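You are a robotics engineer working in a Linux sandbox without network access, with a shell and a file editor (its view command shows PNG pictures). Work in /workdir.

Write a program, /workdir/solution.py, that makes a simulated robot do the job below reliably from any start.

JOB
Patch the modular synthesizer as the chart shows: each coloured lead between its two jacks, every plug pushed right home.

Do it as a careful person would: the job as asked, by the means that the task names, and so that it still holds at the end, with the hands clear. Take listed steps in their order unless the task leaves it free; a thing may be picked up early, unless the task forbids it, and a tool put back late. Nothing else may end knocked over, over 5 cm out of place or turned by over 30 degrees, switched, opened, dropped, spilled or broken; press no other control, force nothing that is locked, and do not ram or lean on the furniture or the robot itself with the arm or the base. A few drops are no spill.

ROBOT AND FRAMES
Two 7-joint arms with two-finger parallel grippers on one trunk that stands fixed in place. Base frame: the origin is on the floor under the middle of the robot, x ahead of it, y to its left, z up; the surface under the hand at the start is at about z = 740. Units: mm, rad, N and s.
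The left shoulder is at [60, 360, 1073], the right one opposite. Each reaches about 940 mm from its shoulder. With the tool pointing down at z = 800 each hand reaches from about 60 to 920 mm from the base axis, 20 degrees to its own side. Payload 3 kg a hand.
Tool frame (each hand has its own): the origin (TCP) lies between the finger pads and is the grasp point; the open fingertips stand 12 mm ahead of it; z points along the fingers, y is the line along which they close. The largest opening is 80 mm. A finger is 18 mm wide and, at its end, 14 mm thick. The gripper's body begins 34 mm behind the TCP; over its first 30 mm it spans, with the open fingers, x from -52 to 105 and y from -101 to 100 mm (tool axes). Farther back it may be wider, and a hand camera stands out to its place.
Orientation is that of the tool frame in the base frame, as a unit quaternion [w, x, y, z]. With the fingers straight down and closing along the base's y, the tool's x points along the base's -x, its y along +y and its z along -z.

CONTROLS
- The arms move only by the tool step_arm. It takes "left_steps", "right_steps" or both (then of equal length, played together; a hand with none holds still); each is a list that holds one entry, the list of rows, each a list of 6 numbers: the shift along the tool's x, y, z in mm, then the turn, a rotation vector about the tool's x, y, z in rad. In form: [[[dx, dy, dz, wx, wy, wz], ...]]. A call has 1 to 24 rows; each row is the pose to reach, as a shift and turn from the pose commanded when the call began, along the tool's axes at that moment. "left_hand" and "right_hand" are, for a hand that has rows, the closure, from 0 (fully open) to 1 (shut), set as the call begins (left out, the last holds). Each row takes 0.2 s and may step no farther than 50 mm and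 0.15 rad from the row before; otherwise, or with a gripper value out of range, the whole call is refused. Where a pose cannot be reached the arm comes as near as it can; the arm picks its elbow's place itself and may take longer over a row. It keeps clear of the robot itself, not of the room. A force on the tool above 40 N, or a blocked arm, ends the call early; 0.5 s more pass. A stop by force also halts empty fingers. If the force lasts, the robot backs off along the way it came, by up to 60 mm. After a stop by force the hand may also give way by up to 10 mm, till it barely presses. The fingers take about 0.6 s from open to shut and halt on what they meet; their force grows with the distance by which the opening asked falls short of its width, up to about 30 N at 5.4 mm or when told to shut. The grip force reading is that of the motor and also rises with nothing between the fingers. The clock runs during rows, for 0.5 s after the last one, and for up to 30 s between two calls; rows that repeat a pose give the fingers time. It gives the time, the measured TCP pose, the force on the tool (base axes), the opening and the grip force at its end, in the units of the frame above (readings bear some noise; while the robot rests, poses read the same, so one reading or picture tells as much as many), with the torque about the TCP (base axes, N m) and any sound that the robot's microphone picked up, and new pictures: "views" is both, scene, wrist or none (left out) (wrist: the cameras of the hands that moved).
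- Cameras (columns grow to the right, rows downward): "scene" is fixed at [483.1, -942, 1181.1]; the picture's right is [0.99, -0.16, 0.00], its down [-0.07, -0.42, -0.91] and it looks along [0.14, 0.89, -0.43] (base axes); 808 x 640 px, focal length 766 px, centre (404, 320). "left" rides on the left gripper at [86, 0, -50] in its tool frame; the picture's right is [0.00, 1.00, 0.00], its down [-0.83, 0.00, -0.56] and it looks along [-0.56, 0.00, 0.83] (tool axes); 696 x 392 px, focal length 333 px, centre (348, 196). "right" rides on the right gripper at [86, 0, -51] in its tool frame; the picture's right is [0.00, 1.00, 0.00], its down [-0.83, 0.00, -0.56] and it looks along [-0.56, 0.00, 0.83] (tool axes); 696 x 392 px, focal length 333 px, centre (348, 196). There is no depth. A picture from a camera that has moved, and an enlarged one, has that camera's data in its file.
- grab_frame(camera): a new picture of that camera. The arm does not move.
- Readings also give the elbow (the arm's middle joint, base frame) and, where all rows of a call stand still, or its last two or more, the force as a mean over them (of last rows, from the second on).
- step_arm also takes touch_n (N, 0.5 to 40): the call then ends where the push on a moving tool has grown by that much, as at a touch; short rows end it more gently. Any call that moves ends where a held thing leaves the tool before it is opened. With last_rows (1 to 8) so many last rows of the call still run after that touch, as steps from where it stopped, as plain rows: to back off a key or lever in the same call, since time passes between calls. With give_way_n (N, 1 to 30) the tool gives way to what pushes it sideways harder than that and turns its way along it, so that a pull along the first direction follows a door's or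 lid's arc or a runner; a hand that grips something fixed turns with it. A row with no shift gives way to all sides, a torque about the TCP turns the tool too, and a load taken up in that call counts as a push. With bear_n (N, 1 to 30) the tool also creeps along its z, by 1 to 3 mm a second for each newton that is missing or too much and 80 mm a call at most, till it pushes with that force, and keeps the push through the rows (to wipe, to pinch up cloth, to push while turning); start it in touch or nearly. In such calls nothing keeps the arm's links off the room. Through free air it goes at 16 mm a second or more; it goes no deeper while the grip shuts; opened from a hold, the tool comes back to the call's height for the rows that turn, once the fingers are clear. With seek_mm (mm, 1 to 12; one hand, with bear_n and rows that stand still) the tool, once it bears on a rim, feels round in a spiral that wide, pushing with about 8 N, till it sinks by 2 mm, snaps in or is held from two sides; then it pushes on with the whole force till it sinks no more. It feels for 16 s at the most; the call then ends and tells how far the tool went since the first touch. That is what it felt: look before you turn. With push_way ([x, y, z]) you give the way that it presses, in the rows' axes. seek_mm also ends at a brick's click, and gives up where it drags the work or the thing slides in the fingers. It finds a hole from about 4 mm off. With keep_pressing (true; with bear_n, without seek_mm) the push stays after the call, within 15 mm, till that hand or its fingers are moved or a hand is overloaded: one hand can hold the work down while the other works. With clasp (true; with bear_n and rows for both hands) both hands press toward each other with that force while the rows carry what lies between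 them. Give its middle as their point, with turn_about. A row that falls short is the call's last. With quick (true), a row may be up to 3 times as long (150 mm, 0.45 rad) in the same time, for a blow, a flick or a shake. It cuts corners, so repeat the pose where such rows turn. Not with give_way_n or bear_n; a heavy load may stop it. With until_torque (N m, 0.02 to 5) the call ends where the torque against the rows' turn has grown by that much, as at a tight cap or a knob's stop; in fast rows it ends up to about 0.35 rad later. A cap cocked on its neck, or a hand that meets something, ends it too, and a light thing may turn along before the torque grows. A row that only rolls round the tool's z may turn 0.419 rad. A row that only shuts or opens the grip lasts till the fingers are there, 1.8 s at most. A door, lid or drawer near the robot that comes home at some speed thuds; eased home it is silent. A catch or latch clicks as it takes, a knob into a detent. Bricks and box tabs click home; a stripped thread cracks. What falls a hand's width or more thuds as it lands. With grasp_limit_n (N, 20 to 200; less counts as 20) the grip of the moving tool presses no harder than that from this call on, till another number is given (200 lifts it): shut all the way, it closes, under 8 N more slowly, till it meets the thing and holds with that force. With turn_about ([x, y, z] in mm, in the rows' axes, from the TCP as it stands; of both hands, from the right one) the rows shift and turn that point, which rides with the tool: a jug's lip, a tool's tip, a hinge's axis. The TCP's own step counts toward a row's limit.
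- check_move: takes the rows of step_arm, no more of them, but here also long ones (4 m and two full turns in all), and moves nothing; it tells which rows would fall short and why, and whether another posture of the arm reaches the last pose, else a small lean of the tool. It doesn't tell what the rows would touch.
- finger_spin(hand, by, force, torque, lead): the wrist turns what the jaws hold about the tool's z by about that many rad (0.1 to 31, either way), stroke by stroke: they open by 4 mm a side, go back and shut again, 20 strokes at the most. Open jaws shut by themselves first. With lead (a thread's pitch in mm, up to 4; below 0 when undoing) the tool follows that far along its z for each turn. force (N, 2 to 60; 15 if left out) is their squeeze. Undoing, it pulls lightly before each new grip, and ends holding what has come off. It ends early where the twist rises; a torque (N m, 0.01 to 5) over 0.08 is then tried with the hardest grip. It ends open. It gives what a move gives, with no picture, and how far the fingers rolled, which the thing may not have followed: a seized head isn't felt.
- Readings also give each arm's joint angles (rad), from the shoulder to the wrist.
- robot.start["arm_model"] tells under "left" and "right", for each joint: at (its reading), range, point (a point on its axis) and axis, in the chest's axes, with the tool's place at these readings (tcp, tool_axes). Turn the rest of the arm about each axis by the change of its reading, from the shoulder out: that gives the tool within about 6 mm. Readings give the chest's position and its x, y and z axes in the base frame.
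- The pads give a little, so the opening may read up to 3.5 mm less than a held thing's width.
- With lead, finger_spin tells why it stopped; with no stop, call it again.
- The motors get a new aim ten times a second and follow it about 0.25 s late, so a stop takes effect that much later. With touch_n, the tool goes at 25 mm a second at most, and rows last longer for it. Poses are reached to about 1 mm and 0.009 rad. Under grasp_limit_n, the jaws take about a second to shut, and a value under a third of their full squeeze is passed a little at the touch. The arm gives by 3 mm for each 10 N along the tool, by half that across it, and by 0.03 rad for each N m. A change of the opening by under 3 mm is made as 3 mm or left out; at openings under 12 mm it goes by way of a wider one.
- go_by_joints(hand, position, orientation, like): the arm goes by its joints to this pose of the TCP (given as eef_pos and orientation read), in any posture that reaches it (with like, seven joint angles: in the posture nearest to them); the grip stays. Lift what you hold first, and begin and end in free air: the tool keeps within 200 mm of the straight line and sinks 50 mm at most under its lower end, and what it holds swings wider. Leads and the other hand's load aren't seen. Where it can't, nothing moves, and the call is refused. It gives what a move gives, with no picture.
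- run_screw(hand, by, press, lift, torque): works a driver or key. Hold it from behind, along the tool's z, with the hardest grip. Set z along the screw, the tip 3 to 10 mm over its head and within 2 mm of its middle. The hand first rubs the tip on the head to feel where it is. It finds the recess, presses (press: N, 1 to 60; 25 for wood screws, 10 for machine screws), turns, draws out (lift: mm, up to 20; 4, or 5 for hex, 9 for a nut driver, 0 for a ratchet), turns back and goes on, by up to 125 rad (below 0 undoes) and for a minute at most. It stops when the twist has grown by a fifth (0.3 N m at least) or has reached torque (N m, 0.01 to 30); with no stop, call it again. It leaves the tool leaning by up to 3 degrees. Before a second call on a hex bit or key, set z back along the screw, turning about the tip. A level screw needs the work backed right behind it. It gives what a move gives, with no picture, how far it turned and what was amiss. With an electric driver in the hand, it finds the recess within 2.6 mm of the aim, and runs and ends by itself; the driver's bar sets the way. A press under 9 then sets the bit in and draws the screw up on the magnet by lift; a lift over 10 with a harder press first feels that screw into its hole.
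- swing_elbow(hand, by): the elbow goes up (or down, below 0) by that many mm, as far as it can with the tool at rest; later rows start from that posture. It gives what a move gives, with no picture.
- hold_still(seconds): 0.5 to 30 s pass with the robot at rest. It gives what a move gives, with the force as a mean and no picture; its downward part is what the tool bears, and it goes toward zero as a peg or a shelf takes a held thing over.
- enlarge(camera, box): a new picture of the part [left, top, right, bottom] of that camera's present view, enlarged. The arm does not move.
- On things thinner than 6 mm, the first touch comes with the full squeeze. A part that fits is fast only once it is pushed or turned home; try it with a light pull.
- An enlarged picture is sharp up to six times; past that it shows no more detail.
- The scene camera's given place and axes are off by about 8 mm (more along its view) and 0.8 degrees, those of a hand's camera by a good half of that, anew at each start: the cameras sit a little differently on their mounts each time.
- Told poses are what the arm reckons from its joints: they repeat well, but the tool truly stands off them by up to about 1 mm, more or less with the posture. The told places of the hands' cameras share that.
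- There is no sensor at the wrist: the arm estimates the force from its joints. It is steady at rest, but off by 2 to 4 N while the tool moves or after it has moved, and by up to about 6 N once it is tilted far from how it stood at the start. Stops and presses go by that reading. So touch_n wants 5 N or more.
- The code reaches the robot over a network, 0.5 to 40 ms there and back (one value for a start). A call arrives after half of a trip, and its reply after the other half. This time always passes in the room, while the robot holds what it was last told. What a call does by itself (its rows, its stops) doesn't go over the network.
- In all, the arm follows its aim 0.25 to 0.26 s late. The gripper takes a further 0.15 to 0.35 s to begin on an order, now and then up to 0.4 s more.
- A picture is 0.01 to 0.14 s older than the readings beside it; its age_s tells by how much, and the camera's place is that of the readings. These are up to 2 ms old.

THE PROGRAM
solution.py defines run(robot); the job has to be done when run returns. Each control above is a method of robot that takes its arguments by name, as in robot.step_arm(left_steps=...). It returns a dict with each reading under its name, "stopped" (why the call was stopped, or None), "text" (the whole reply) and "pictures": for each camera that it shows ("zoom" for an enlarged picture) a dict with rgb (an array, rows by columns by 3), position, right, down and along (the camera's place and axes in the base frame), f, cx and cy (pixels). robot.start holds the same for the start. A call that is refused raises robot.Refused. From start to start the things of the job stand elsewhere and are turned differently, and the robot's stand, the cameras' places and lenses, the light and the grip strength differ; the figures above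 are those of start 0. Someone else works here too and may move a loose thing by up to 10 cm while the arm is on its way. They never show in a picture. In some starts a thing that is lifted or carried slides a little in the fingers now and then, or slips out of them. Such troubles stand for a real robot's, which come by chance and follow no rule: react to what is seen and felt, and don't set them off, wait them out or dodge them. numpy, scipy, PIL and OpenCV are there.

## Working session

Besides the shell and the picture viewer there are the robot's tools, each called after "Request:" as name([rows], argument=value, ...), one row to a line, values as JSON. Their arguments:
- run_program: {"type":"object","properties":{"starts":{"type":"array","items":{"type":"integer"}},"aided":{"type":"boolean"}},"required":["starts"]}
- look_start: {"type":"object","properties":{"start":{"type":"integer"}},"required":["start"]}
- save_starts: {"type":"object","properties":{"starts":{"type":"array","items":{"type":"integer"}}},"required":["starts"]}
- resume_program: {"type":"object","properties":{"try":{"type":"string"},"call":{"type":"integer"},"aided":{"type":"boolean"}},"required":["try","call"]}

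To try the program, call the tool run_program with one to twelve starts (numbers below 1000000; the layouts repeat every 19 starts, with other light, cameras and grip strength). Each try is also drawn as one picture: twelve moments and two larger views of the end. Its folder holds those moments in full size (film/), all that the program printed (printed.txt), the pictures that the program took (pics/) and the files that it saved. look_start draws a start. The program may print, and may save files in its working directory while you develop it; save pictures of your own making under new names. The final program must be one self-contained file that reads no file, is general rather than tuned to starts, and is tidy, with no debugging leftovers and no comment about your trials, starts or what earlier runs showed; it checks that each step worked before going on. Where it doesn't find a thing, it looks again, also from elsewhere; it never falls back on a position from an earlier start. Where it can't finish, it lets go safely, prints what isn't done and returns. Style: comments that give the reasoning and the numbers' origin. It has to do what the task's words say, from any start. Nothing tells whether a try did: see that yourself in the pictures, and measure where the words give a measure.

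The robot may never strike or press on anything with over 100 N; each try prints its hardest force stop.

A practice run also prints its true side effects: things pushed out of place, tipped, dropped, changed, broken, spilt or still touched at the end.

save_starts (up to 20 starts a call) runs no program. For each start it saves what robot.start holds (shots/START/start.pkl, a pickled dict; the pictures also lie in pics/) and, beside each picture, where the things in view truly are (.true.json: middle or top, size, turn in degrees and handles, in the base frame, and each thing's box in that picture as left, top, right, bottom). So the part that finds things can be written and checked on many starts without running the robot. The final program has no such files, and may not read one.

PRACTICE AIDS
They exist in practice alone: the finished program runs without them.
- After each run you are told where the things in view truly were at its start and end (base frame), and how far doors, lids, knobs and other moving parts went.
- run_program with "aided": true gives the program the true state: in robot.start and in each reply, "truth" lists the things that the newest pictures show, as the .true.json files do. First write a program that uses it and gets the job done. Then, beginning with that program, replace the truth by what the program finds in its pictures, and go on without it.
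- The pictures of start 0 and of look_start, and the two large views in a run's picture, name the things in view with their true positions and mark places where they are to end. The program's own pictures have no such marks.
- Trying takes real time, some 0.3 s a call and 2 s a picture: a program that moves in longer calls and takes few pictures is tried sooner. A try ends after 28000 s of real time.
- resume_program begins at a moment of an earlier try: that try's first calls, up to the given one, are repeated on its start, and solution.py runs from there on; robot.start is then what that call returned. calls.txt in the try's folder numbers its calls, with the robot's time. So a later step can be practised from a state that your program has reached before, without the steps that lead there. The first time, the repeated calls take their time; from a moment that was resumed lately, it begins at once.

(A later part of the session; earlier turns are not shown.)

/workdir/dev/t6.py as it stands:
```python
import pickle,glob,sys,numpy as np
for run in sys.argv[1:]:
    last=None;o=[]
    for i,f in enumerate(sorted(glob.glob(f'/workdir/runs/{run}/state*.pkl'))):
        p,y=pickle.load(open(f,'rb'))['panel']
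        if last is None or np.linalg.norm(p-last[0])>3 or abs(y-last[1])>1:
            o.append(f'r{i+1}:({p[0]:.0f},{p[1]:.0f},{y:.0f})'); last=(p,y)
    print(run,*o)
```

Request:
run_program(starts=[11,4,21,15,16,18,38,31,36,26,48,28])

```text
start 11: the program ran to its end; ended at 1608 s after 977 calls; force stops 3, the hardest at 55 N; side effects: none; picture: runs/024_start11/film.png
truly, at the start (base frame, mm): blue patch lead middle [670.0, 377.0, 743.0]; blue plug middle [570.0, 378.0, 746.0], turned 100.0 degrees; blue plug middle [576.0, 341.0, 746.0], turned 100.0 degrees; yellow patch lead middle [622.0, 244.0, 746.0]; yellow plug middle [526.0, 258.0, 746.0], turned 88.0 degrees; yellow plug middle [525.0, 220.0, 746.0], turned 88.0 degrees; purple patch lead middle [713.0, 273.0, 743.0]; purple plug middle [620.0, 238.0, 746.0], turned 121.0 degrees; purple plug middle [640.0, 205.0, 746.0], turned 121.0 degrees; green patch lead middle [665.0, -265.0, 743.0]; green plug middle [565.0, -269.0, 746.0], turned 103.0 degrees; green plug middle [574.0, -306.0, 746.0], turned 103.0 degrees; orange patch lead middle [660.0, -329.0, 743.0]; orange plug middle [562.0, -350.0, 746.0], turned 113.0 degrees; orange plug middle [577.0, -385.0, 746.0], turned 113.0 degrees; red patch lead middle [579.0, -404.0, 743.0]
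truly, at the end (base frame, mm): blue patch lead middle [635.0, -211.0, 805.0]; blue plug middle [660.0, -185.0, 804.0], turned -60.0 degrees; blue plug middle [653.0, -252.0, 804.0], turned -113.0 degrees; yellow patch lead middle [756.0, 74.0, 825.0]; yellow plug middle [729.0, 116.0, 804.0], turned -53.0 degrees; yellow plug middle [721.0, 48.0, 804.0], turned -101.0 degrees; purple patch lead middle [681.0, -93.0, 821.0]; purple plug middle [671.0, -83.0, 804.0], turned -110.0 degrees; purple plug middle [664.0, -151.0, 804.0], turned -111.0 degrees; green patch lead middle [602.0, -284.0, 744.0]; green plug middle [560.0, -284.0, 746.0], turned 65.0 degrees; green plug middle [491.0, -350.0, 746.0], turned 132.0 degrees; orange patch lead middle [723.0, -140.0, 820.0]; orange plug middle [711.0, -53.0, 804.0], turned -73.0 degrees; orange plug middle [692.0, -222.0, 804.0], turned -124.0 degrees; red patch lead middle [651.0, -70.0, 822.0]
truly, parts that move: amplifier gain knob turns from 0 (shut) to 270 (open) degrees: 135 at the start, 135 to 135 on the way, 135 at the end; filter peak knob turns from 0 (shut) to 270 (open) degrees: 135 at the start, 135 to 135 on the way, 135 at the end; oscillator tune knob turns from 0 (shut) to 270 (open) degrees: 135 at the start, 135 to 135 on the way, 135 at the end; sequencer tempo knob turns from 0 (shut) to 270 (open) degrees: 135 at the start, 135 to 135 on the way, 135 at the end; envelope decay knob turns from 0 (shut) to 270 (open) degrees: 135 at the start, 135 to 135 on the way, 135 at the end; modulator rate knob turns from 0 (shut) to 270 (open) degrees: 135 at the start, 135 to 135 on the way, 135 at the end
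Trying anew, as a move was stopped in row 6 (right hand): the held thing left the tool; the commanded pose is now the measured one.
Trying anew, as the fingers find no room beside the green lead.
Trying anew, as the fingers find no room beside the green lead.
Trying anew, as the fingers find no room beside the green lead.
Trying anew, as a move was stopped in row 5 (right hand): the held thing left the tool; the commanded pose is now the measured one.
Trying anew, as a move was stopped in row 5 (right hand): the held thing left the tool; the commanded pose is now the measured one.
Trying anew, as the fingers find no room beside the green lead.
Trying anew, as a move was stopped in row 5 (right hand): the held thing left the tool; the commanded pose is now the measured one.
Trying anew, as the green lead is not where it was.
Trying anew, as the fingers closed to 0.0 mm, which is not the green lead.
Trying anew, as a move was stopped in row 10 (right hand): the held thing left the tool; the commanded pose is now the measured one.
Trying anew, as a move was stopped in row 5 (right hand): the held thing left the tool; the commanded pose is now the measured one.
Trying anew, as a move was stopped in row 6 (right hand): the held thing left the tool; the commanded pose is now the measured one.
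seated 10

start 4: the program ran to its end; ended at 1233 s after 727 calls; force stops 0; side effects: none; picture: runs/024_start4/film.png
truly, at the start (base frame, mm): blue patch lead middle [720.0, 395.0, 744.0]; blue plug middle [642.0, 453.0, 746.0], turned 68.0 degrees; blue plug middle [617.0, 416.0, 746.0], turned 70.0 degrees; yellow patch lead middle [789.0, 379.0, 743.0]; yellow plug middle [691.0, 359.0, 746.0], turned 108.0 degrees; yellow plug middle [705.0, 326.0, 746.0], turned 113.0 degrees; purple patch lead middle [557.0, 128.0, 743.0]; purple plug middle [485.0, 198.0, 746.0], turned 57.0 degrees; purple plug middle [464.0, 166.0, 746.0], turned 57.0 degrees; green patch lead middle [730.0, -260.0, 744.0]; green plug middle [633.0, -266.0, 746.0], turned 106.0 degrees; green plug middle [635.0, -296.0, 746.0], turned 102.0 degrees; orange patch lead middle [635.0, -257.0, 743.0]; orange plug middle [543.0, -236.0, 746.0], turned 94.0 degrees; orange plug middle [532.0, -271.0, 746.0], turned 90.0 degrees; red patch lead middle [579.0, -332.0, 743.0]
truly, at the end (base frame, mm): blue patch lead middle [693.0, -134.0, 823.0]; blue plug middle [679.0, -119.0, 803.0], turned -95.0 degrees; blue plug middle [676.0, -187.0, 803.0], turned -109.0 degrees; yellow patch lead middle [687.0, 146.0, 828.0]; yellow plug middle [724.0, 118.0, 803.0], turned 47.0 degrees; yellow plug middle [727.0, 185.0, 803.0], turned 107.0 degrees; purple patch lead middle [662.0, -39.0, 805.0]; purple plug middle [683.0, -17.0, 804.0], turned -48.0 degrees; purple plug middle [680.0, -85.0, 803.0], turned -108.0 degrees; green patch lead middle [713.0, 95.0, 821.0]; green plug middle [690.0, 153.0, 803.0], turned -67.0 degrees; green plug middle [686.0,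 51.0, 803.0], turned -100.0 degrees; orange patch lead middle [680.0, -64.0, 822.0]; orange plug middle [720.0, 16.0, 803.0], turned -108.0 degrees; orange plug middle [713.0, -154.0, 803.0], turned -104.0 degrees; red patch lead middle [669.0, -7.0, 819.0]
All leads are patched.
seated 12

start 21: the program ran to its end; ended at 1281 s after 738 calls; force stops 0; side effects: none; picture: runs/024_start21/film.png
truly, at the start (base frame, mm): blue patch lead middle [572.0, 361.0, 743.0]; blue plug middle [506.0, 437.0, 746.0], turned 52.0 degrees; blue plug middle [482.0, 407.0, 746.0], turned 52.0 degrees; yellow patch lead middle [686.0, 349.0, 743.0]; yellow plug middle [594.0, 390.0, 746.0], turned 77.0 degrees; yellow plug middle [586.0, 352.0, 746.0], turned 77.0 degrees; purple patch lead middle [642.0, 119.0, 743.0]; purple plug middle [563.0, 180.0, 746.0], turned 63.0 degrees; purple plug middle [546.0, 146.0, 746.0], turned 63.0 degrees; green patch lead middle [591.0, -169.0, 743.0]; green plug middle [491.0, -170.0, 746.0], turned 101.0 degrees; green plug middle [498.0, -207.0, 746.0], turned 101.0 degrees; orange patch lead middle [595.0, -280.0, 743.0]; orange plug middle [500.0, -311.0, 746.0], turned 119.0 degrees; orange plug middle [518.0, -344.0, 746.0], turned 119.0 degrees; red patch lead middle [752.0, -446.0, 743.0]
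truly, at the end (base frame, mm): blue patch lead middle [693.0, -139.0, 825.0]; blue plug middle [677.0, -124.0, 803.0], turned -80.0 degrees; blue plug middle [677.0, -193.0, 803.0], turned -112.0 degrees; yellow patch lead middle [679.0, 138.0, 826.0]; yellow plug middle [716.0, 113.0, 803.0], turned 42.0 degrees; yellow plug middle [717.0, 181.0, 803.0], turned 107.0 degrees; purple patch lead middle [653.0, -48.0, 810.0]; purple plug middle [679.0, -23.0, 803.0], turned -37.0 degrees; purple plug middle [678.0, -90.0, 803.0], turned -110.0 degrees; green patch lead middle [715.0, 86.0, 816.0]; green plug middle [681.0, 147.0, 803.0], turned -31.0 degrees; green plug middle [679.0, 45.0, 803.0], turned -175.0 degrees; orange patch lead middle [695.0, -91.0, 836.0]; orange plug middle [715.0, 11.0, 803.0], turned -71.0 degrees; orange plug middle [713.0, -159.0, 803.0], turned -67.0 degrees; red patch lead middle [711.0, -1.0, 823.0]
truly, parts that move: amplifier gain knob turns from 0 (shut) to 270 (open) degrees: 135 at the start, 135 to 135 on the way, 135 at the end; sequencer tempo knob turns from 0 (shut) to 270 (open) degrees: 135 at the start, 135 to 135 on the way, 135 at the end; filter peak knob turns from 0 (shut) to 270 (open) degrees: 135 at the start, 135 to 135 on the way, 135 at the end; modulator rate knob turns from 0 (shut) to 270 (open) degrees: 135 at the start, 135 to 135 on the way, 135 at the end; envelope decay knob turns from 0 (shut) to 270 (open) degrees: 135 at the start, 135 to 135 on the way, 135 at the end; oscillator tune knob turns from 0 (shut) to 270 (open) degrees: 135 at the start, 135 to 135 on the way, 135 at the end
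All leads are patched.
seated 12

start 15: the program ran to its end; ended at 1267 s after 738 calls; force stops 0; side effects: none; picture: runs/024_start15/film.png
truly, at the start (base frame, mm): blue patch lead middle [836.0, 424.0, 743.0]; blue plug middle [743.0, 464.0, 746.0], turned 77.0 degrees; blue plug middle [735.0, 427.0, 746.0], turned 77.0 degrees; yellow patch lead middle [586.0, 289.0, 743.0]; yellow plug middle [510.0, 354.0, 746.0], turned 60.0 degrees; yellow plug middle [491.0, 321.0, 746.0], turned 60.0 degrees; purple patch lead middle [586.0, 196.0, 743.0]; purple plug middle [504.0, 254.0, 746.0], turned 65.0 degrees; purple plug middle [489.0, 220.0, 746.0], turned 65.0 degrees; green patch lead middle [574.0, -122.0, 743.0]; green plug middle [484.0, -79.0, 746.0], turned 75.0 degrees; green plug middle [475.0, -116.0, 746.0], turned 75.0 degrees; orange patch lead middle [645.0, -234.0, 743.0]; orange plug middle [555.0, -277.0, 746.0], turned 126.0 degrees; orange plug middle [577.0, -308.0, 746.0], turned 126.0 degrees; red patch lead middle [569.0, -328.0, 745.0]
truly, at the end (base frame, mm): blue patch lead middle [690.0, -96.0, 824.0]; blue plug middle [662.0, -78.0, 803.0], turned -71.0 degrees; blue plug middle [665.0, -146.0, 803.0], turned -110.0 degrees; yellow patch lead middle [653.0, 184.0, 823.0]; yellow plug middle [689.0, 229.0, 803.0], turned -61.0 degrees; yellow plug middle [691.0, 161.0, 805.0], turned -113.0 degrees; purple patch lead middle [636.0, 0.0, 809.0]; purple plug middle [659.0, 24.0, 803.0], turned -40.0 degrees; purple plug middle [661.0, -44.0, 803.0], turned -107.0 degrees; green patch lead middle [682.0, 138.0, 816.0]; green plug middle [654.0, 194.0, 803.0], turned -52.0 degrees; green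 plug middle [657.0, 92.0, 803.0], turned -112.0 degrees; orange patch lead middle [716.0, -26.0, 836.0]; orange plug middle [694.0, 59.0, 803.0], turned -91.0 degrees; orange plug middle [700.0, -111.0, 803.0], turned -111.0 degrees; red patch lead middle [695.0, 50.0, 827.0]
All leads are patched.
seated 12

start 16: the program ran to its end; ended at 1287 s after 784 calls; force stops 0; side effects: none; picture: runs/024_start16/film.png
truly, at the start (base frame, mm): blue patch lead middle [598.0, 409.0, 743.0]; blue plug middle [498.0, 401.0, 746.0], turned 106.0 degrees; blue plug middle [508.0, 364.0, 746.0], turned 106.0 degrees; yellow patch lead middle [609.0, 274.0, 743.0]; yellow plug middle [512.0, 299.0, 746.0], turned 86.0 degrees; yellow plug middle [509.0, 261.0, 746.0], turned 86.0 degrees; purple patch lead middle [545.0, 114.0, 743.0]; purple plug middle [449.0, 141.0, 746.0], turned 85.0 degrees; purple plug middle [445.0, 103.0, 746.0], turned 85.0 degrees; green patch lead middle [521.0, -261.0, 743.0]; green plug middle [436.0, -207.0, 746.0], turned 68.0 degrees; green plug middle [423.0, -243.0, 746.0], turned 68.0 degrees; orange patch lead middle [607.0, -415.0, 743.0]; orange plug middle [523.0, -365.0, 746.0], turned 64.0 degrees; orange plug middle [507.0, -399.0, 746.0], turned 64.0 degrees; red patch lead middle [753.0, -502.0, 743.0]
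truly, at the end (base frame, mm): blue patch lead middle [577.0, -167.0, 821.0]; blue plug middle [579.0, -159.0, 803.0], turned -97.0 degrees; blue plug middle [562.0, -225.0, 803.0], turned -121.0 degrees; yellow patch lead middle [704.0, 105.0, 827.0]; yellow plug middle [689.0, 129.0, 803.0], turned -75.0 degrees; yellow plug middle [672.0, 63.0, 803.0], turned -104.0 degrees; purple patch lead middle [578.0, -79.0, 809.0]; purple plug middle [604.0, -60.0, 803.0], turned -50.0 degrees; purple plug middle [587.0, -126.0, 803.0], turned -121.0 degrees; green patch lead middle [649.0, 31.0, 822.0]; green plug middle [646.0, 105.0, 803.0], turned -42.0 degrees; green plug middle [621.0, 6.0, 803.0], turned -179.0 degrees; orange patch lead middle [589.0, -106.0, 864.0]; orange plug middle [605.0, -201.0, 803.0], turned 21.0 degrees; orange plug middle [647.0, -36.0, 803.0], turned -131.0 degrees; red patch lead middle [585.0, -39.0, 859.0]
All leads are patched.
seated 12

start 18: the program ran to its end; ended at 1374 s after 807 calls; force stops 1, the hardest at 40 N; side effects: none; picture: runs/024_start18/film.png
truly, at the start (base frame, mm): blue patch lead middle [741.0, 386.0, 743.0]; blue plug middle [655.0, 438.0, 746.0], turned 69.0 degrees; blue plug middle [642.0, 403.0, 746.0], turned 69.0 degrees; yellow patch lead middle [532.0, 341.0, 743.0]; yellow plug middle [436.0, 311.0, 746.0], turned 118.0 degrees; yellow plug middle [454.0, 277.0, 746.0], turned 118.0 degrees; purple patch lead middle [587.0, 101.0, 743.0]; purple plug middle [513.0, 168.0, 746.0], turned 59.0 degrees; purple plug middle [493.0, 136.0, 746.0], turned 59.0 degrees; green patch lead middle [548.0, -124.0, 743.0]; green plug middle [452.0, -154.0, 746.0], turned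 119.0 degrees; green plug middle [470.0, -187.0, 746.0], turned 119.0 degrees; orange patch lead middle [586.0, -335.0, 743.0]; orange plug middle [488.0, -318.0, 746.0], turned 90.0 degrees; orange plug middle [488.0, -356.0, 746.0], turned 90.0 degrees; red patch lead middle [669.0, -417.0, 743.0]
truly, at the end (base frame, mm): blue patch lead middle [607.0, -154.0, 821.0]; blue plug middle [593.0, -138.0, 803.0], turned -68.0 degrees; blue plug middle [594.0, -206.0, 803.0], turned -113.0 degrees; yellow patch lead middle [618.0, 156.0, 820.0]; yellow plug middle [629.0, 168.0, 803.0], turned -19.0 degrees; yellow plug middle [629.0, 100.0, 803.0], turned -110.0 degrees; purple patch lead middle [558.0, -78.0, 810.0]; purple plug middle [593.0, -104.0, 803.0], turned -65.0 degrees; purple plug middle [593.0, -36.0, 803.0], turned 106.0 degrees; green patch lead middle [620.0, 67.0, 813.0]; green plug middle [593.0, 134.0, 803.0], turned -58.0 degrees; green plug middle [593.0, 32.0, 803.0], turned -30.0 degrees; orange patch lead middle [594.0, -82.0, 863.0]; orange plug middle [630.0, -172.0, 803.0], turned 73.0 degrees; orange plug middle [629.0, -2.0, 803.0], turned 123.0 degrees; red patch lead middle [639.0, -16.0, 825.0]
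Trying anew, as a move was stopped in row 14 (left hand): the held thing left the tool; the commanded pose is now the measured one.
All leads are patched.
seated 12

start 38: the program ran to its end; ended at 1425 s after 859 calls; force stops 1, the hardest at 58 N; side effects: none; picture: runs/024_start38/film.png
truly, at the start (base frame, mm): blue patch lead middle [555.0, 276.0, 743.0]; blue plug middle [475.0, 323.0, 746.0], turned 56.0 degrees; blue plug middle [453.0, 292.0, 746.0], turned 56.0 degrees; yellow patch lead middle [615.0, 226.0, 743.0]; yellow plug middle [517.0, 248.0, 746.0], turned 88.0 degrees; yellow plug middle [516.0, 210.0, 746.0], turned 88.0 degrees; purple patch lead middle [606.0, 121.0, 743.0]; purple plug middle [515.0, 163.0, 746.0], turned 76.0 degrees; purple plug middle [506.0, 126.0, 746.0], turned 76.0 degrees; green patch lead middle [605.0, -245.0, 743.0]; green plug middle [536.0, -174.0, 746.0], turned 81.0 degrees; green plug middle [530.0, -212.0, 746.0], turned 81.0 degrees; orange patch lead middle [600.0, -383.0, 743.0]; orange plug middle [510.0, -340.0, 746.0], turned 75.0 degrees; orange plug middle [500.0, -376.0, 746.0], turned 75.0 degrees; red patch lead middle [693.0, -442.0, 743.0]
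truly, at the end (base frame, mm): blue patch lead middle [367.0, -95.0, 790.0]; blue plug middle [456.0, -162.0, 803.0], turned -128.0 degrees; yellow patch lead middle [448.0, 125.0, 748.0]; yellow plug middle [423.0, 230.0, 746.0], turned 60.0 degrees; yellow plug middle [434.0, 78.0, 746.0], turned -152.0 degrees; purple patch lead middle [490.0, -6.0, 817.0]; purple plug middle [512.0, -1.0, 803.0], turned -9.0 degrees; purple plug middle [490.0, -66.0, 803.0], turned -122.0 degrees; green patch lead middle [566.0, 131.0, 839.0]; green plug middle [569.0, 159.0, 803.0], turned -74.0 degrees; green plug middle [535.0, 63.0, 803.0], turned -21.0 degrees; orange patch lead middle [462.0, 4.0, 800.0]; orange plug middle [558.0, 19.0, 803.0], turned -83.0 degrees; orange plug middle [364.0, 29.0, 746.0], turned 131.0 degrees; red patch lead middle [504.0, 10.0, 822.0]; red plug middle [546.0, 95.0, 803.0], turned -103.0 degrees
Trying anew, as the blue lead is not where it was.
Trying anew, as the blue lead is not where it was.
Trying anew, as the blue lead is not where it was.
Trying anew, as the fingers closed to 0.0 mm, which is not the blue lead.
Trying anew, as the blue lead is not where it was.
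Trying anew, as the blue lead is not where it was.
Trying anew, as the blue lead is not where it was.
Trying anew, as the blue lead is not where it was.
Trying anew, as the blue lead is not where it was.
Trying anew, as the blue lead is not where it was.
Trying anew, as the blue lead is not where it was.
Trying anew, as the blue lead is not where it was.
Trying anew, as the yellow plug does not sit right in the left hand.
Trying anew, as the left hand fell short of its goal.
seated 8

start 31: the program ran to its end; ended at 1199 s after 698 calls; force stops 0; side effects: none; picture: runs/024_start31/film.png
truly, at the start (base frame, mm): blue patch lead middle [628.0, 309.0, 743.0]; blue plug middle [548.0, 259.0, 746.0], turned 121.0 degrees; blue plug middle [567.0, 226.0, 746.0], turned 121.0 degrees; yellow patch lead middle [756.0, 282.0, 743.0]; yellow plug middle [659.0, 306.0, 746.0], turned 87.0 degrees; yellow plug middle [657.0, 269.0, 746.0], turned 87.0 degrees; purple patch lead middle [638.0, 92.0, 743.0]; purple plug middle [558.0, 152.0, 746.0], turned 64.0 degrees; purple plug middle [541.0, 118.0, 746.0], turned 64.0 degrees; green patch lead middle [644.0, -214.0, 791.0]; green plug middle [579.0, -184.0, 746.0], turned 85.0 degrees; green plug middle [576.0, -222.0, 746.0], turned 85.0 degrees; orange patch lead middle [722.0, -325.0, 743.0]; orange plug middle [629.0, -363.0, 746.0], turned 123.0 degrees; orange plug middle [650.0, -395.0, 746.0], turned 123.0 degrees; red patch lead middle [653.0, -456.0, 743.0]
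truly, at the end (base frame, mm): blue patch lead middle [648.0, -216.0, 805.0]; blue plug middle [673.0, -183.0, 804.0], turned -72.0 degrees; blue plug middle [673.0, -251.0, 804.0], turned -110.0 degrees; yellow patch lead middle [741.0, 90.0, 824.0]; yellow plug middle [708.0, 123.0, 803.0], turned -62.0 degrees; yellow plug middle [709.0, 55.0, 803.0], turned -102.0 degrees; purple patch lead middle [681.0, -129.0, 842.0]; purple plug middle [673.0, -81.0, 803.0], turned -62.0 degrees; purple plug middle [673.0, -149.0, 803.0], turned -108.0 degrees; green patch lead middle [672.0, 27.0, 821.0]; green plug middle [673.0, 90.0, 803.0], turned -56.0 degrees; green plug middle [673.0, -13.0, 803.0], turned -115.0 degrees; orange patch lead middle [677.0, -127.0, 820.0]; orange plug middle [709.0, -47.0, 803.0], turned -80.0 degrees; orange plug middle [709.0, -217.0, 803.0], turned -111.0 degrees; red patch lead middle [676.0, -79.0, 827.0]
truly, parts that move: amplifier gain knob turns from 0 (shut) to 270 (open) degrees: 135 at the start, 135 to 135 on the way, 135 at the end; sequencer tempo knob turns from 0 (shut) to 270 (open) degrees: 135 at the start, 135 to 135 on the way, 135 at the end; filter peak knob turns from 0 (shut) to 270 (open) degrees: 135 at the start, 135 to 135 on the way, 135 at the end; modulator rate knob turns from 0 (shut) to 270 (open) degrees: 135 at the start, 135 to 135 on the way, 135 at the end; envelope decay knob turns from 0 (shut) to 270 (open) degrees: 135 at the start, 135 to 135 on the way, 135 at the end; oscillator tune knob turns from 0 (shut) to 270 (open) degrees: 135 at the start, 135 to 135 on the way, 135 at the end
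All leads are patched.
seated 12

start 36: the program ran to its end; ended at 1215 s after 721 calls; force stops 2, the hardest at 40 N; side effects: none; picture: runs/024_start36/film.png
truly, at the start (base frame, mm): blue patch lead middle [594.0, 363.0, 743.0]; blue plug middle [494.0, 373.0, 746.0], turned 95.0 degrees; blue plug middle [497.0, 335.0, 746.0], turned 95.0 degrees; yellow patch lead middle [800.0, 327.0, 743.0]; yellow plug middle [703.0, 304.0, 746.0], turned 114.0 degrees; yellow plug middle [718.0, 269.0, 746.0], turned 114.0 degrees; purple patch lead middle [648.0, 159.0, 743.0]; purple plug middle [548.0, 168.0, 746.0], turned 96.0 degrees; purple plug middle [552.0, 130.0, 746.0], turned 95.0 degrees; green patch lead middle [643.0, -299.0, 743.0]; green plug middle [538.0, -296.0, 746.0], turned 95.0 degrees; green plug middle [555.0, -335.0, 746.0], turned 97.0 degrees; orange patch lead middle [617.0, -379.0, 743.0]; orange plug middle [521.0, -395.0, 746.0], turned 109.0 degrees; orange plug middle [529.0, -433.0, 746.0], turned 113.0 degrees; red patch lead middle [768.0, -528.0, 743.0]
truly, at the end (base frame, mm): blue patch lead middle [696.0, -225.0, 806.0]; blue plug middle [710.0, -193.0, 803.0], turned -41.0 degrees; blue plug middle [730.0, -258.0, 803.0], turned -107.0 degrees; yellow patch lead middle [700.0, 86.0, 835.0]; yellow plug middle [674.0, 45.0, 803.0], turned -42.0 degrees; yellow plug middle [653.0, 109.0, 803.0], turned 132.0 degrees; purple patch lead middle [718.0, -113.0, 825.0]; purple plug middle [680.0, -96.0, 803.0], turned -33.0 degrees; purple plug middle [700.0, -161.0, 803.0], turned -111.0 degrees; green patch lead middle [648.0, -5.0, 816.0]; green plug middle [629.0, 66.0, 803.0], turned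 -47.0 degrees; green plug middle [660.0, -31.0, 803.0], turned -139.0 degrees; orange patch lead middle [747.0, -131.0, 830.0]; orange plug middle [704.0, -53.0, 803.0], turned -55.0 degrees; orange plug middle [755.0, -215.0, 803.0], turned -105.0 degrees; red patch lead middle [703.0, -66.0, 825.0]
truly, parts that move: envelope decay knob turns from 0 (shut) to 270 (open) degrees: 135 at the start, 135 to 135 on the way, 135 at the end; amplifier gain knob turns from 0 (shut) to 270 (open) degrees: 135 at the start, 135 to 135 on the way, 135 at the end; sequencer tempo knob turns from 0 (shut) to 270 (open) degrees: 135 at the start, 135 to 135 on the way, 135 at the end; oscillator tune knob turns from 0 (shut) to 270 (open) degrees: 135 at the start, 135 to 135 on the way, 135 at the end; filter peak knob turns from 0 (shut) to 270 (open) degrees: 135 at the start, 135 to 135 on the way, 135 at the end; modulator rate knob turns from 0 (shut) to 270 (open) degrees: 135 at the start, 135 to 135 on the way, 135 at the end
All leads are patched.
seated 12

start 26: the program ran to its end; ended at 1315 s after 768 calls; force stops 0; side effects: none; picture: runs/024_start26/film.png
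truly, at the start (base frame, mm): blue patch lead middle [705.0, 454.0, 743.0]; blue plug middle [607.0, 479.0, 746.0], turned 86.0 degrees; blue plug middle [605.0, 442.0, 746.0], turned 86.0 degrees; yellow patch lead middle [567.0, 364.0, 743.0]; yellow plug middle [483.0, 419.0, 746.0], turned 67.0 degrees; yellow plug middle [469.0, 384.0, 746.0], turned 67.0 degrees; purple patch lead middle [656.0, 278.0, 743.0]; purple plug middle [568.0, 326.0, 746.0], turned 72.0 degrees; purple plug middle [556.0, 290.0, 746.0], turned 72.0 degrees; green patch lead middle [586.0, -122.0, 743.0]; green plug middle [487.0, -137.0, 746.0], turned 109.0 degrees; green plug middle [500.0, -173.0, 746.0], turned 109.0 degrees; orange patch lead middle [568.0, -339.0, 743.0]; orange plug middle [489.0, -277.0, 746.0], turned 62.0 degrees; orange plug middle [472.0, -311.0, 746.0], turned 62.0 degrees; red patch lead middle [755.0, -336.0, 743.0]
truly, at the end (base frame, mm): blue patch lead middle [591.0, -128.0, 806.0]; blue plug middle [623.0, -153.0, 803.0], turned -62.0 degrees; blue plug middle [621.0, -85.0, 803.0], turned 62.0 degrees; yellow patch lead middle [671.0, 205.0, 828.0]; yellow plug middle [649.0, 154.0, 803.0], turned 66.0 degrees; yellow plug middle [647.0, 222.0, 803.0], turned 113.0 degrees; purple patch lead middle [597.0, -6.0, 811.0]; purple plug middle [618.0, 17.0, 803.0], turned -26.0 degrees; purple plug middle [620.0, -51.0, 803.0], turned -108.0 degrees; green patch lead middle [579.0, 106.0, 842.0]; green plug middle [612.0, 187.0, 803.0], turned -69.0 degrees; green plug middle [615.0, 85.0, 803.0], turned -141.0 degrees; orange patch lead middle [647.0, -24.0, 855.0]; orange plug middle [658.0, -118.0, 803.0], turned 77.0 degrees; orange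 plug middle [653.0, 52.0, 803.0], turned 123.0 degrees; red patch lead middle [652.0, 43.0, 835.0]
truly, parts that move: modulator rate knob turns from 0 (shut) to 270 (open) degrees: 135 at the start, 135 to 135 on the way, 135 at the end; envelope decay knob turns from 0 (shut) to 270 (open) degrees: 135 at the start, 135 to 135 on the way, 135 at the end; oscillator tune knob turns from 0 (shut) to 270 (open) degrees: 135 at the start, 135 to 135 on the way, 135 at the end; amplifier gain knob turns from 0 (shut) to 270 (open) degrees: 135 at the start, 135 to 135 on the way, 135 at the end; filter peak knob turns from 0 (shut) to 270 (open) degrees: 135 at the start, 135 to 135 on the way, 135 at the end
All leads are patched.
seated 12

start 48: the program ran to its end; ended at 2186 s after 1490 calls; force stops 1, the hardest at 42 N; side effects: none; picture: runs/024_start48/film.png
truly, at the start (base frame, mm): blue patch lead middle [749.0, 422.0, 743.0]; blue plug middle [662.0, 472.0, 746.0], turned 71.0 degrees; blue plug middle [649.0, 436.0, 746.0], turned 71.0 degrees; yellow patch lead middle [613.0, 264.0, 743.0]; yellow plug middle [513.0, 254.0, 746.0], turned 106.0 degrees; yellow plug middle [523.0, 218.0, 746.0], turned 106.0 degrees; purple patch lead middle [825.0, 284.0, 743.0]; purple plug middle [725.0, 285.0, 746.0], turned 100.0 degrees; purple plug middle [731.0, 247.0, 746.0], turned 100.0 degrees; green patch lead middle [639.0, -207.0, 743.0]; green plug middle [541.0, -228.0, 746.0], turned 113.0 degrees; green plug middle [556.0, -263.0, 746.0], turned 113.0 degrees; orange patch lead middle [867.0, -380.0, 743.0]; orange plug middle [779.0, -333.0, 746.0], turned 73.0 degrees; orange plug middle [768.0, -370.0, 746.0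], turned 73.0 degrees; red patch lead middle [770.0, -418.0, 743.0]
truly, at the end (base frame, mm): blue patch lead middle [703.0, -148.0, 805.0]; blue plug middle [728.0, -120.0, 803.0], turned -69.0 degrees; blue plug middle [724.0, -188.0, 803.0], turned -115.0 degrees; yellow patch lead middle [745.0, 138.0, 826.0]; yellow plug middle [786.0, 183.0, 803.0], turned -85.0 degrees; yellow plug middle [781.0, 115.0, 803.0], turned -149.0 degrees; purple patch lead middle [746.0, -29.0, 829.0]; purple plug middle [735.0, -18.0, 803.0], turned -102.0 degrees; purple plug middle [731.0, -86.0, 803.0], turned -88.0 degrees; green patch lead middle [740.0, 80.0, 814.0]; green plug middle [747.0, 151.0, 803.0], turned -54.0 degrees; green plug middle [740.0, 49.0, 803.0], turned -152.0 degrees; orange patch lead middle [765.0, -63.0, 837.0]; orange plug middle [774.0, 13.0, 803.0], turned -49.0 degrees; orange plug middle [762.0, -157.0, 803.0], turned -108.0 degrees; red patch lead middle [773.0, -1.0, 825.0]
All leads are patched.
seated 12

start 28: the program ran to its end; ended at 1364 s after 790 calls; force stops 0; side effects: none; picture: runs/024_start28/film.png
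truly, at the start (base frame, mm): blue patch lead middle [580.0, 396.0, 745.0]; blue plug middle [501.0, 457.0, 746.0], turned 64.0 degrees; blue plug middle [484.0, 423.0, 746.0], turned 64.0 degrees; yellow patch lead middle [676.0, 452.0, 743.0]; yellow plug middle [576.0, 443.0, 746.0], turned 106.0 degrees; yellow plug middle [587.0, 406.0, 746.0], turned 106.0 degrees; purple patch lead middle [650.0, 284.0, 743.0]; purple plug middle [561.0, 292.0, 746.0], turned 77.0 degrees; purple plug middle [552.0, 255.0, 746.0], turned 77.0 degrees; green patch lead middle [599.0, -161.0, 743.0]; green plug middle [500.0, -145.0, 746.0], turned 91.0 degrees; green plug middle [501.0, -183.0, 746.0], turned 91.0 degrees; orange patch lead middle [604.0, -280.0, 743.0]; orange plug middle [510.0, -245.0, 746.0], turned 81.0 degrees; orange plug middle [504.0, -282.0, 746.0], turned 80.0 degrees; red patch lead middle [614.0, -349.0, 743.0]
truly, at the end (base frame, mm): blue patch lead middle [609.0, -85.0, 809.0]; blue plug middle [635.0, -61.0, 804.0], turned -45.0 degrees; blue plug middle [627.0, -128.0, 804.0], turned -106.0 degrees; yellow patch lead middle [654.0, 220.0, 840.0]; yellow plug middle [704.0, 240.0, 803.0], turned 65.0 degrees; yellow plug middle [697.0, 172.0, 803.0], turned -54.0 degrees; purple patch lead middle [642.0, 30.0, 817.0]; purple plug middle [646.0, 41.0, 803.0], turned -27.0 degrees; purple plug middle [639.0, -27.0, 803.0], turned -124.0 degrees; green patch lead middle [673.0, 139.0, 820.0]; green plug middle [665.0, 210.0, 803.0], turned -67.0 degrees; green plug middle [653.0, 108.0, 803.0], turned -117.0 degrees; orange patch lead middle [652.0, -7.0, 834.0]; orange plug middle [667.0, -98.0, 804.0], turned 68.0 degrees; orange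 plug middle [686.0, 71.0, 803.0], turned 173.0 degrees; red patch lead middle [636.0, 53.0, 825.0]
Trying anew, as a move was stopped (left hand): the arm was blocked; the commanded pose is now the measured one.
While freeing the left hand, a move was stopped (left hand): the arm was blocked; the commanded pose is now the measured one.
All leads are patched.
seated 12
```

```bash
cd /workdir; python3 dev/sum.py 024_start{11,38,48,28,18,15,36,16,26,21,4,31} | cut -c1-220; python3 dev/t6.py 024_start38 024_start11 2>&1 | cut -c1-400 | head -50
```

```text
#### 024_start11
r1 c24 green a- j1 R 554 -271 746 -167 0 plug PIN !! a move was r:held thing left tool
r8 c389 green a- j- R 585 -279 742 -150 0 cord PIN !! fingers find no room beside green lead
r9 c406 purple a- j- L 692 284 742 37 0 cord 
r12 c528 green a- j- R 592 -276 742 -151 -20 cord PIN !! fingers find no room beside green lead
r15 c650 green a- j- R 586 -280 742 -150 0 cord PIN !! fingers find no room beside green lead
r16 c667 green a- j1 R 548 -300 746 -151 0 plug PIN !! a move was r:held thing left tool
r17 c710 green a- j6 R 538 -299 746 -157 0 plug PIN !! a move was r:held thing left tool
r18 c744 green a- j- R 551 -306 742 -156 0 cord PIN !! fingers find no room beside green lead
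r19 c764 green a- j6 R 540 -312 746 -149 0 plug PIN !! a move was r:held thing left tool
r20 c817 green a- j- R 550 -314 742 -147 0 cord PIN !! green lead is not where it was
r21 c834 green a- j- R 580 -305 745 -140 0 plug PIN !! fingers closed to 0.0 mm, which is not green lead
r22 c874 green a- j1 R 592 -350 746 -114 0 plug PIN !! a move was r:held thing left tool
r23 c907 green a- j1 R 508 -381 746 -125 0 plug PIN !! a move was r:held thing left tool
r24 c942 green a- j- R 508 -361 746 -131 0 plug PIN !! a move was r:held thing left tool
END seated [2, 3, 5, 7, 8, 10, 11, 12, 13, 15] real 3904 s
#### 024_start38
r4 c212 purple a11 j- R 539 -102 746 114 68 plug 
r5 c235 purple a11 j8 L 373 34 746 155 0 plug  {refused} [in F 5.21] ok
r7 c344 blue a15 j12 L 250 -108 746 -166 0 plug  !! blue lead is not where it was
r8 c365 blue a15 j- L 264 -105 746 -166 0 plug  !! blue lead is not where it was
r9 c385 blue a15 j12 L 250 -108 746 -166 0 plug  !! blue lead is not where it was
r10 c405 blue a15 j- R 334 -95 742 21 0 cord  !! fingers closed to 0.0 mm, which is not blue lead
r11 c433 blue a15 j- L 339 -57 742 43 0 cord  !! blue lead is not where it was
r12 c453 blue a15 j- R 301 -88 742 29 0 cord 
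r13 c480 blue a15 j12 L 261 -10 746 94 0 plug  !! blue lead is not where it was
r14 c500 blue a15 j12 L 260 -11 746 94 0 plug  !! blue lead is not where it was
r15 c520 blue a15 j- L 261 -24 746 97 0 plug  !! blue lead is not where it was
r16 c540 blue a15 j12 L 259 -56 746 157 0 plug  !! blue lead is not where it was
r17 c560 blue a15 j- R 296 -84 742 -36 0 cord  !! blue lead is not where it was
r18 c580 blue a15 j12 R 258 -56 746 159 0 plug  !! blue lead is not where it was
r19 c600 blue a15 j- R 272 -61 746 158 0 plug  !! blue lead is not where it was
r22 c725 yellow a- j3 L 506 255 746 172 0 plug PIN !! yellow plug does not sit right in left hand
r24 c824 orange a7 j13 R 351 27 746 134 0 plug  {refused} !! left hand fell short of its goal {refused}
END seated [1, 5, 6, 7, 8, 10, 11, 15] real 3332 s
#### 024_start48
r5 c247 red a- j5 R 659 -438 745 -146 0 plug  [in F 4.77] {pressed False} {home ['heard: snap']} (chk 5 m0.96 z4.1 s1.0) {home ['heard: snap']}
r7 c398 orange a- j- R 770 -370 745 163 0 plug 
r10 c525 purple a- j- L 785 297 742 12 55 cord 
r14 c703 yellow a2 j3 R 600 199 745 139 0 plug  [in F 5.53] ok (chk 5 m1.0 z3. s1.0) (chk 8 m0.39 z-1.3 s0.36) (chk 10 m0.85 z-1.6 s1.0) (chk 13 m1.0 z-1.7 s1.0) (chk 8 m0.54 z-1.7 s0.59) (chk 11 m0.81 z-1.6 s0.86) {home
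END seated [1, 2, 3, 5, 6, 7, 8, 10, 11, 12, 13, 15] real 59
#### 024_start28
r4 c207 green a1 j6 L 464 203 745 156 0 plug  [in F 2.28] {pressed False} {home ['heard: snap']}
r9 c486 yellow a- j- L 589 407 746 -164 0 plug 
r11 c561 yellow a2 j- L 531 324 745 148 0 plug 
r12 c582 yellow a2 j3 R 509 152 745 -151 0 plug  !! a move was l:blk !! rec a move was l:blk
r14 c641 orange a- j- R 568 -295 742 -14 0 cord 
r16 c716 orange a13 j7 L 478 -55 745 -161 0 plug  {refused} [in F 1.43] ok
END seated [1, 2, 3, 5, 6, 7, 8, 10, 11, 12, 13, 15] real 36
#### 024_start18
r2 c91 green a1 j- L 511 67 743 103 68 cord 
r3 c112 green a1 j6 L 389 138 747 168 0 plug  {refused} [in F 5.11] ok
r7 c319 red a5 j10 R 434 56 747 139 0 plug  {refused} [in F 4.21] ok
r9 c426 yellow a3 j2 L 469 81 747 -126 -15 plug  {refused} [in T 0.17] ok
r10 c477 purple a- j11 L 503 174 747 150 0 plug PIN !! a move was l:held thing left tool
r12 c590 purple a11 j- R 492 -64 743 -157 0 cord 
r13 c612 purple a11 j8 L 382 -64 747 137 0 plug  {refused} [in F 3.96] ok
r14 c664 orange a- j- R 560 -357 743 -5 0 cord 
END seated [1, 2, 3, 5, 6, 7, 8, 10, 11, 12, 13, 15] real 37
#### 024_start15
r7 c359 yellow a- j- L 512 354 746 150 0 plug PIN
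END seated [1, 2, 3, 5, 6, 7, 8, 10, 11, 12, 13, 15] real 34
#### 024_start36
r12 c649 yellow a3 j2 L 527 -74 745 -122 0 plug  {refused} [in T 0.26] ok
END seated [1, 2, 3, 5, 6, 7, 8, 10, 11, 12, 13, 15] real 33
#### 024_start16
r2 c92 green a1 j6 R 458 34 745 154 0 plug  [in F 4.74] {pressed False} {home ['heard: snap']} (chk 6 m0.86 z2.3 s1.0) {home ['heard: snap']}
r8 c449 red a5 j10 L 446 168 745 124 0 plug  [in F 3.84] {pressed False} {home ['heard: snap']} (chk 10 m1.0 z1.6 s1.0)
r12 c677 yellow a3 j2 R 479 65 745 -157 0 plug  [in F 4.8] ok (chk 10 m1.0 z2.1 s1.0) {home ['heard: snap']}
END seated [1, 2, 3, 5, 6, 7, 8, 10, 11, 12, 13, 15] real 35
#### 024_start26
r2 c91 green a1 j- L 521 121 746 -114 -55 plug 
r3 c112 green a1 j6 L 450 162 746 -172 0 plug  {refused} [in F 5.1] ok
r5 c233 purple a11 j8 L 442 -47 746 -148 0 plug  {refused} [in F 4.16] ok
r10 c494 yellow a- j- L 539 405 743 165 0 cord 
r13 c620 orange a- j- R 532 -347 743 -35 0 cord 
END seated [1, 2, 3, 5, 6, 7, 8, 10, 11, 12, 13, 15] real 34
#### 024_start21
r9 c465 orange a- j- R 582 -313 742 -153 0 cord 
r12 c591 yellow a- j- L 599 326 742 -79 0 cord 
r14 c665 yellow a2 j3 R 537 185 746 138 0 plug  [in F 8.08] ok (chk 15 m1.0 z-1.6 s1.0)
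END seated [1, 2, 3, 5, 6, 7, 8, 10, 11, 12, 13, 15] real 34
#### 024_start4
r3 c127 blue a- j15 L 606 421 745 161 0 plug  [in F 5.27] {pressed False} {home ['heard: snap']}
r6 c304 red a5 j10 L 515 110 745 144 0 plug  [in F 3.43] {pressed False} {home ['heard: snap']}
r11 c580 yellow a- j- R 556 -111 747 -95 -55 plug 
END seated [1, 2, 3, 5, 6, 7, 8, 10, 11, 12, 13, 15] real 32
#### 024_start31
r12 c622 yellow a3 j2 R 526 64 745 -144 0 plug  [in F 3.86] ok (chk 5 m0.69 z-2.8 s0.38) (chk 2 m0.94 z-5.8 s1.0) (chk 3 m0.94 z-4.3 s1.0) (chk 1 m1.0 z-4.4 s1.0) (chk 6 m0.66 z-2.3 s1.0) (chk 11 m0.59 z-0.8 s1.0) (chk 1
END seated [1, 2, 3, 5, 6, 7, 8, 10, 11, 12, 13, 15] real 33
024_start38 r1:(606,-2,1) r6:(520,14,-20)
024_start11 r1:(682,-71,-3) r3:(678,-69,-5)
```

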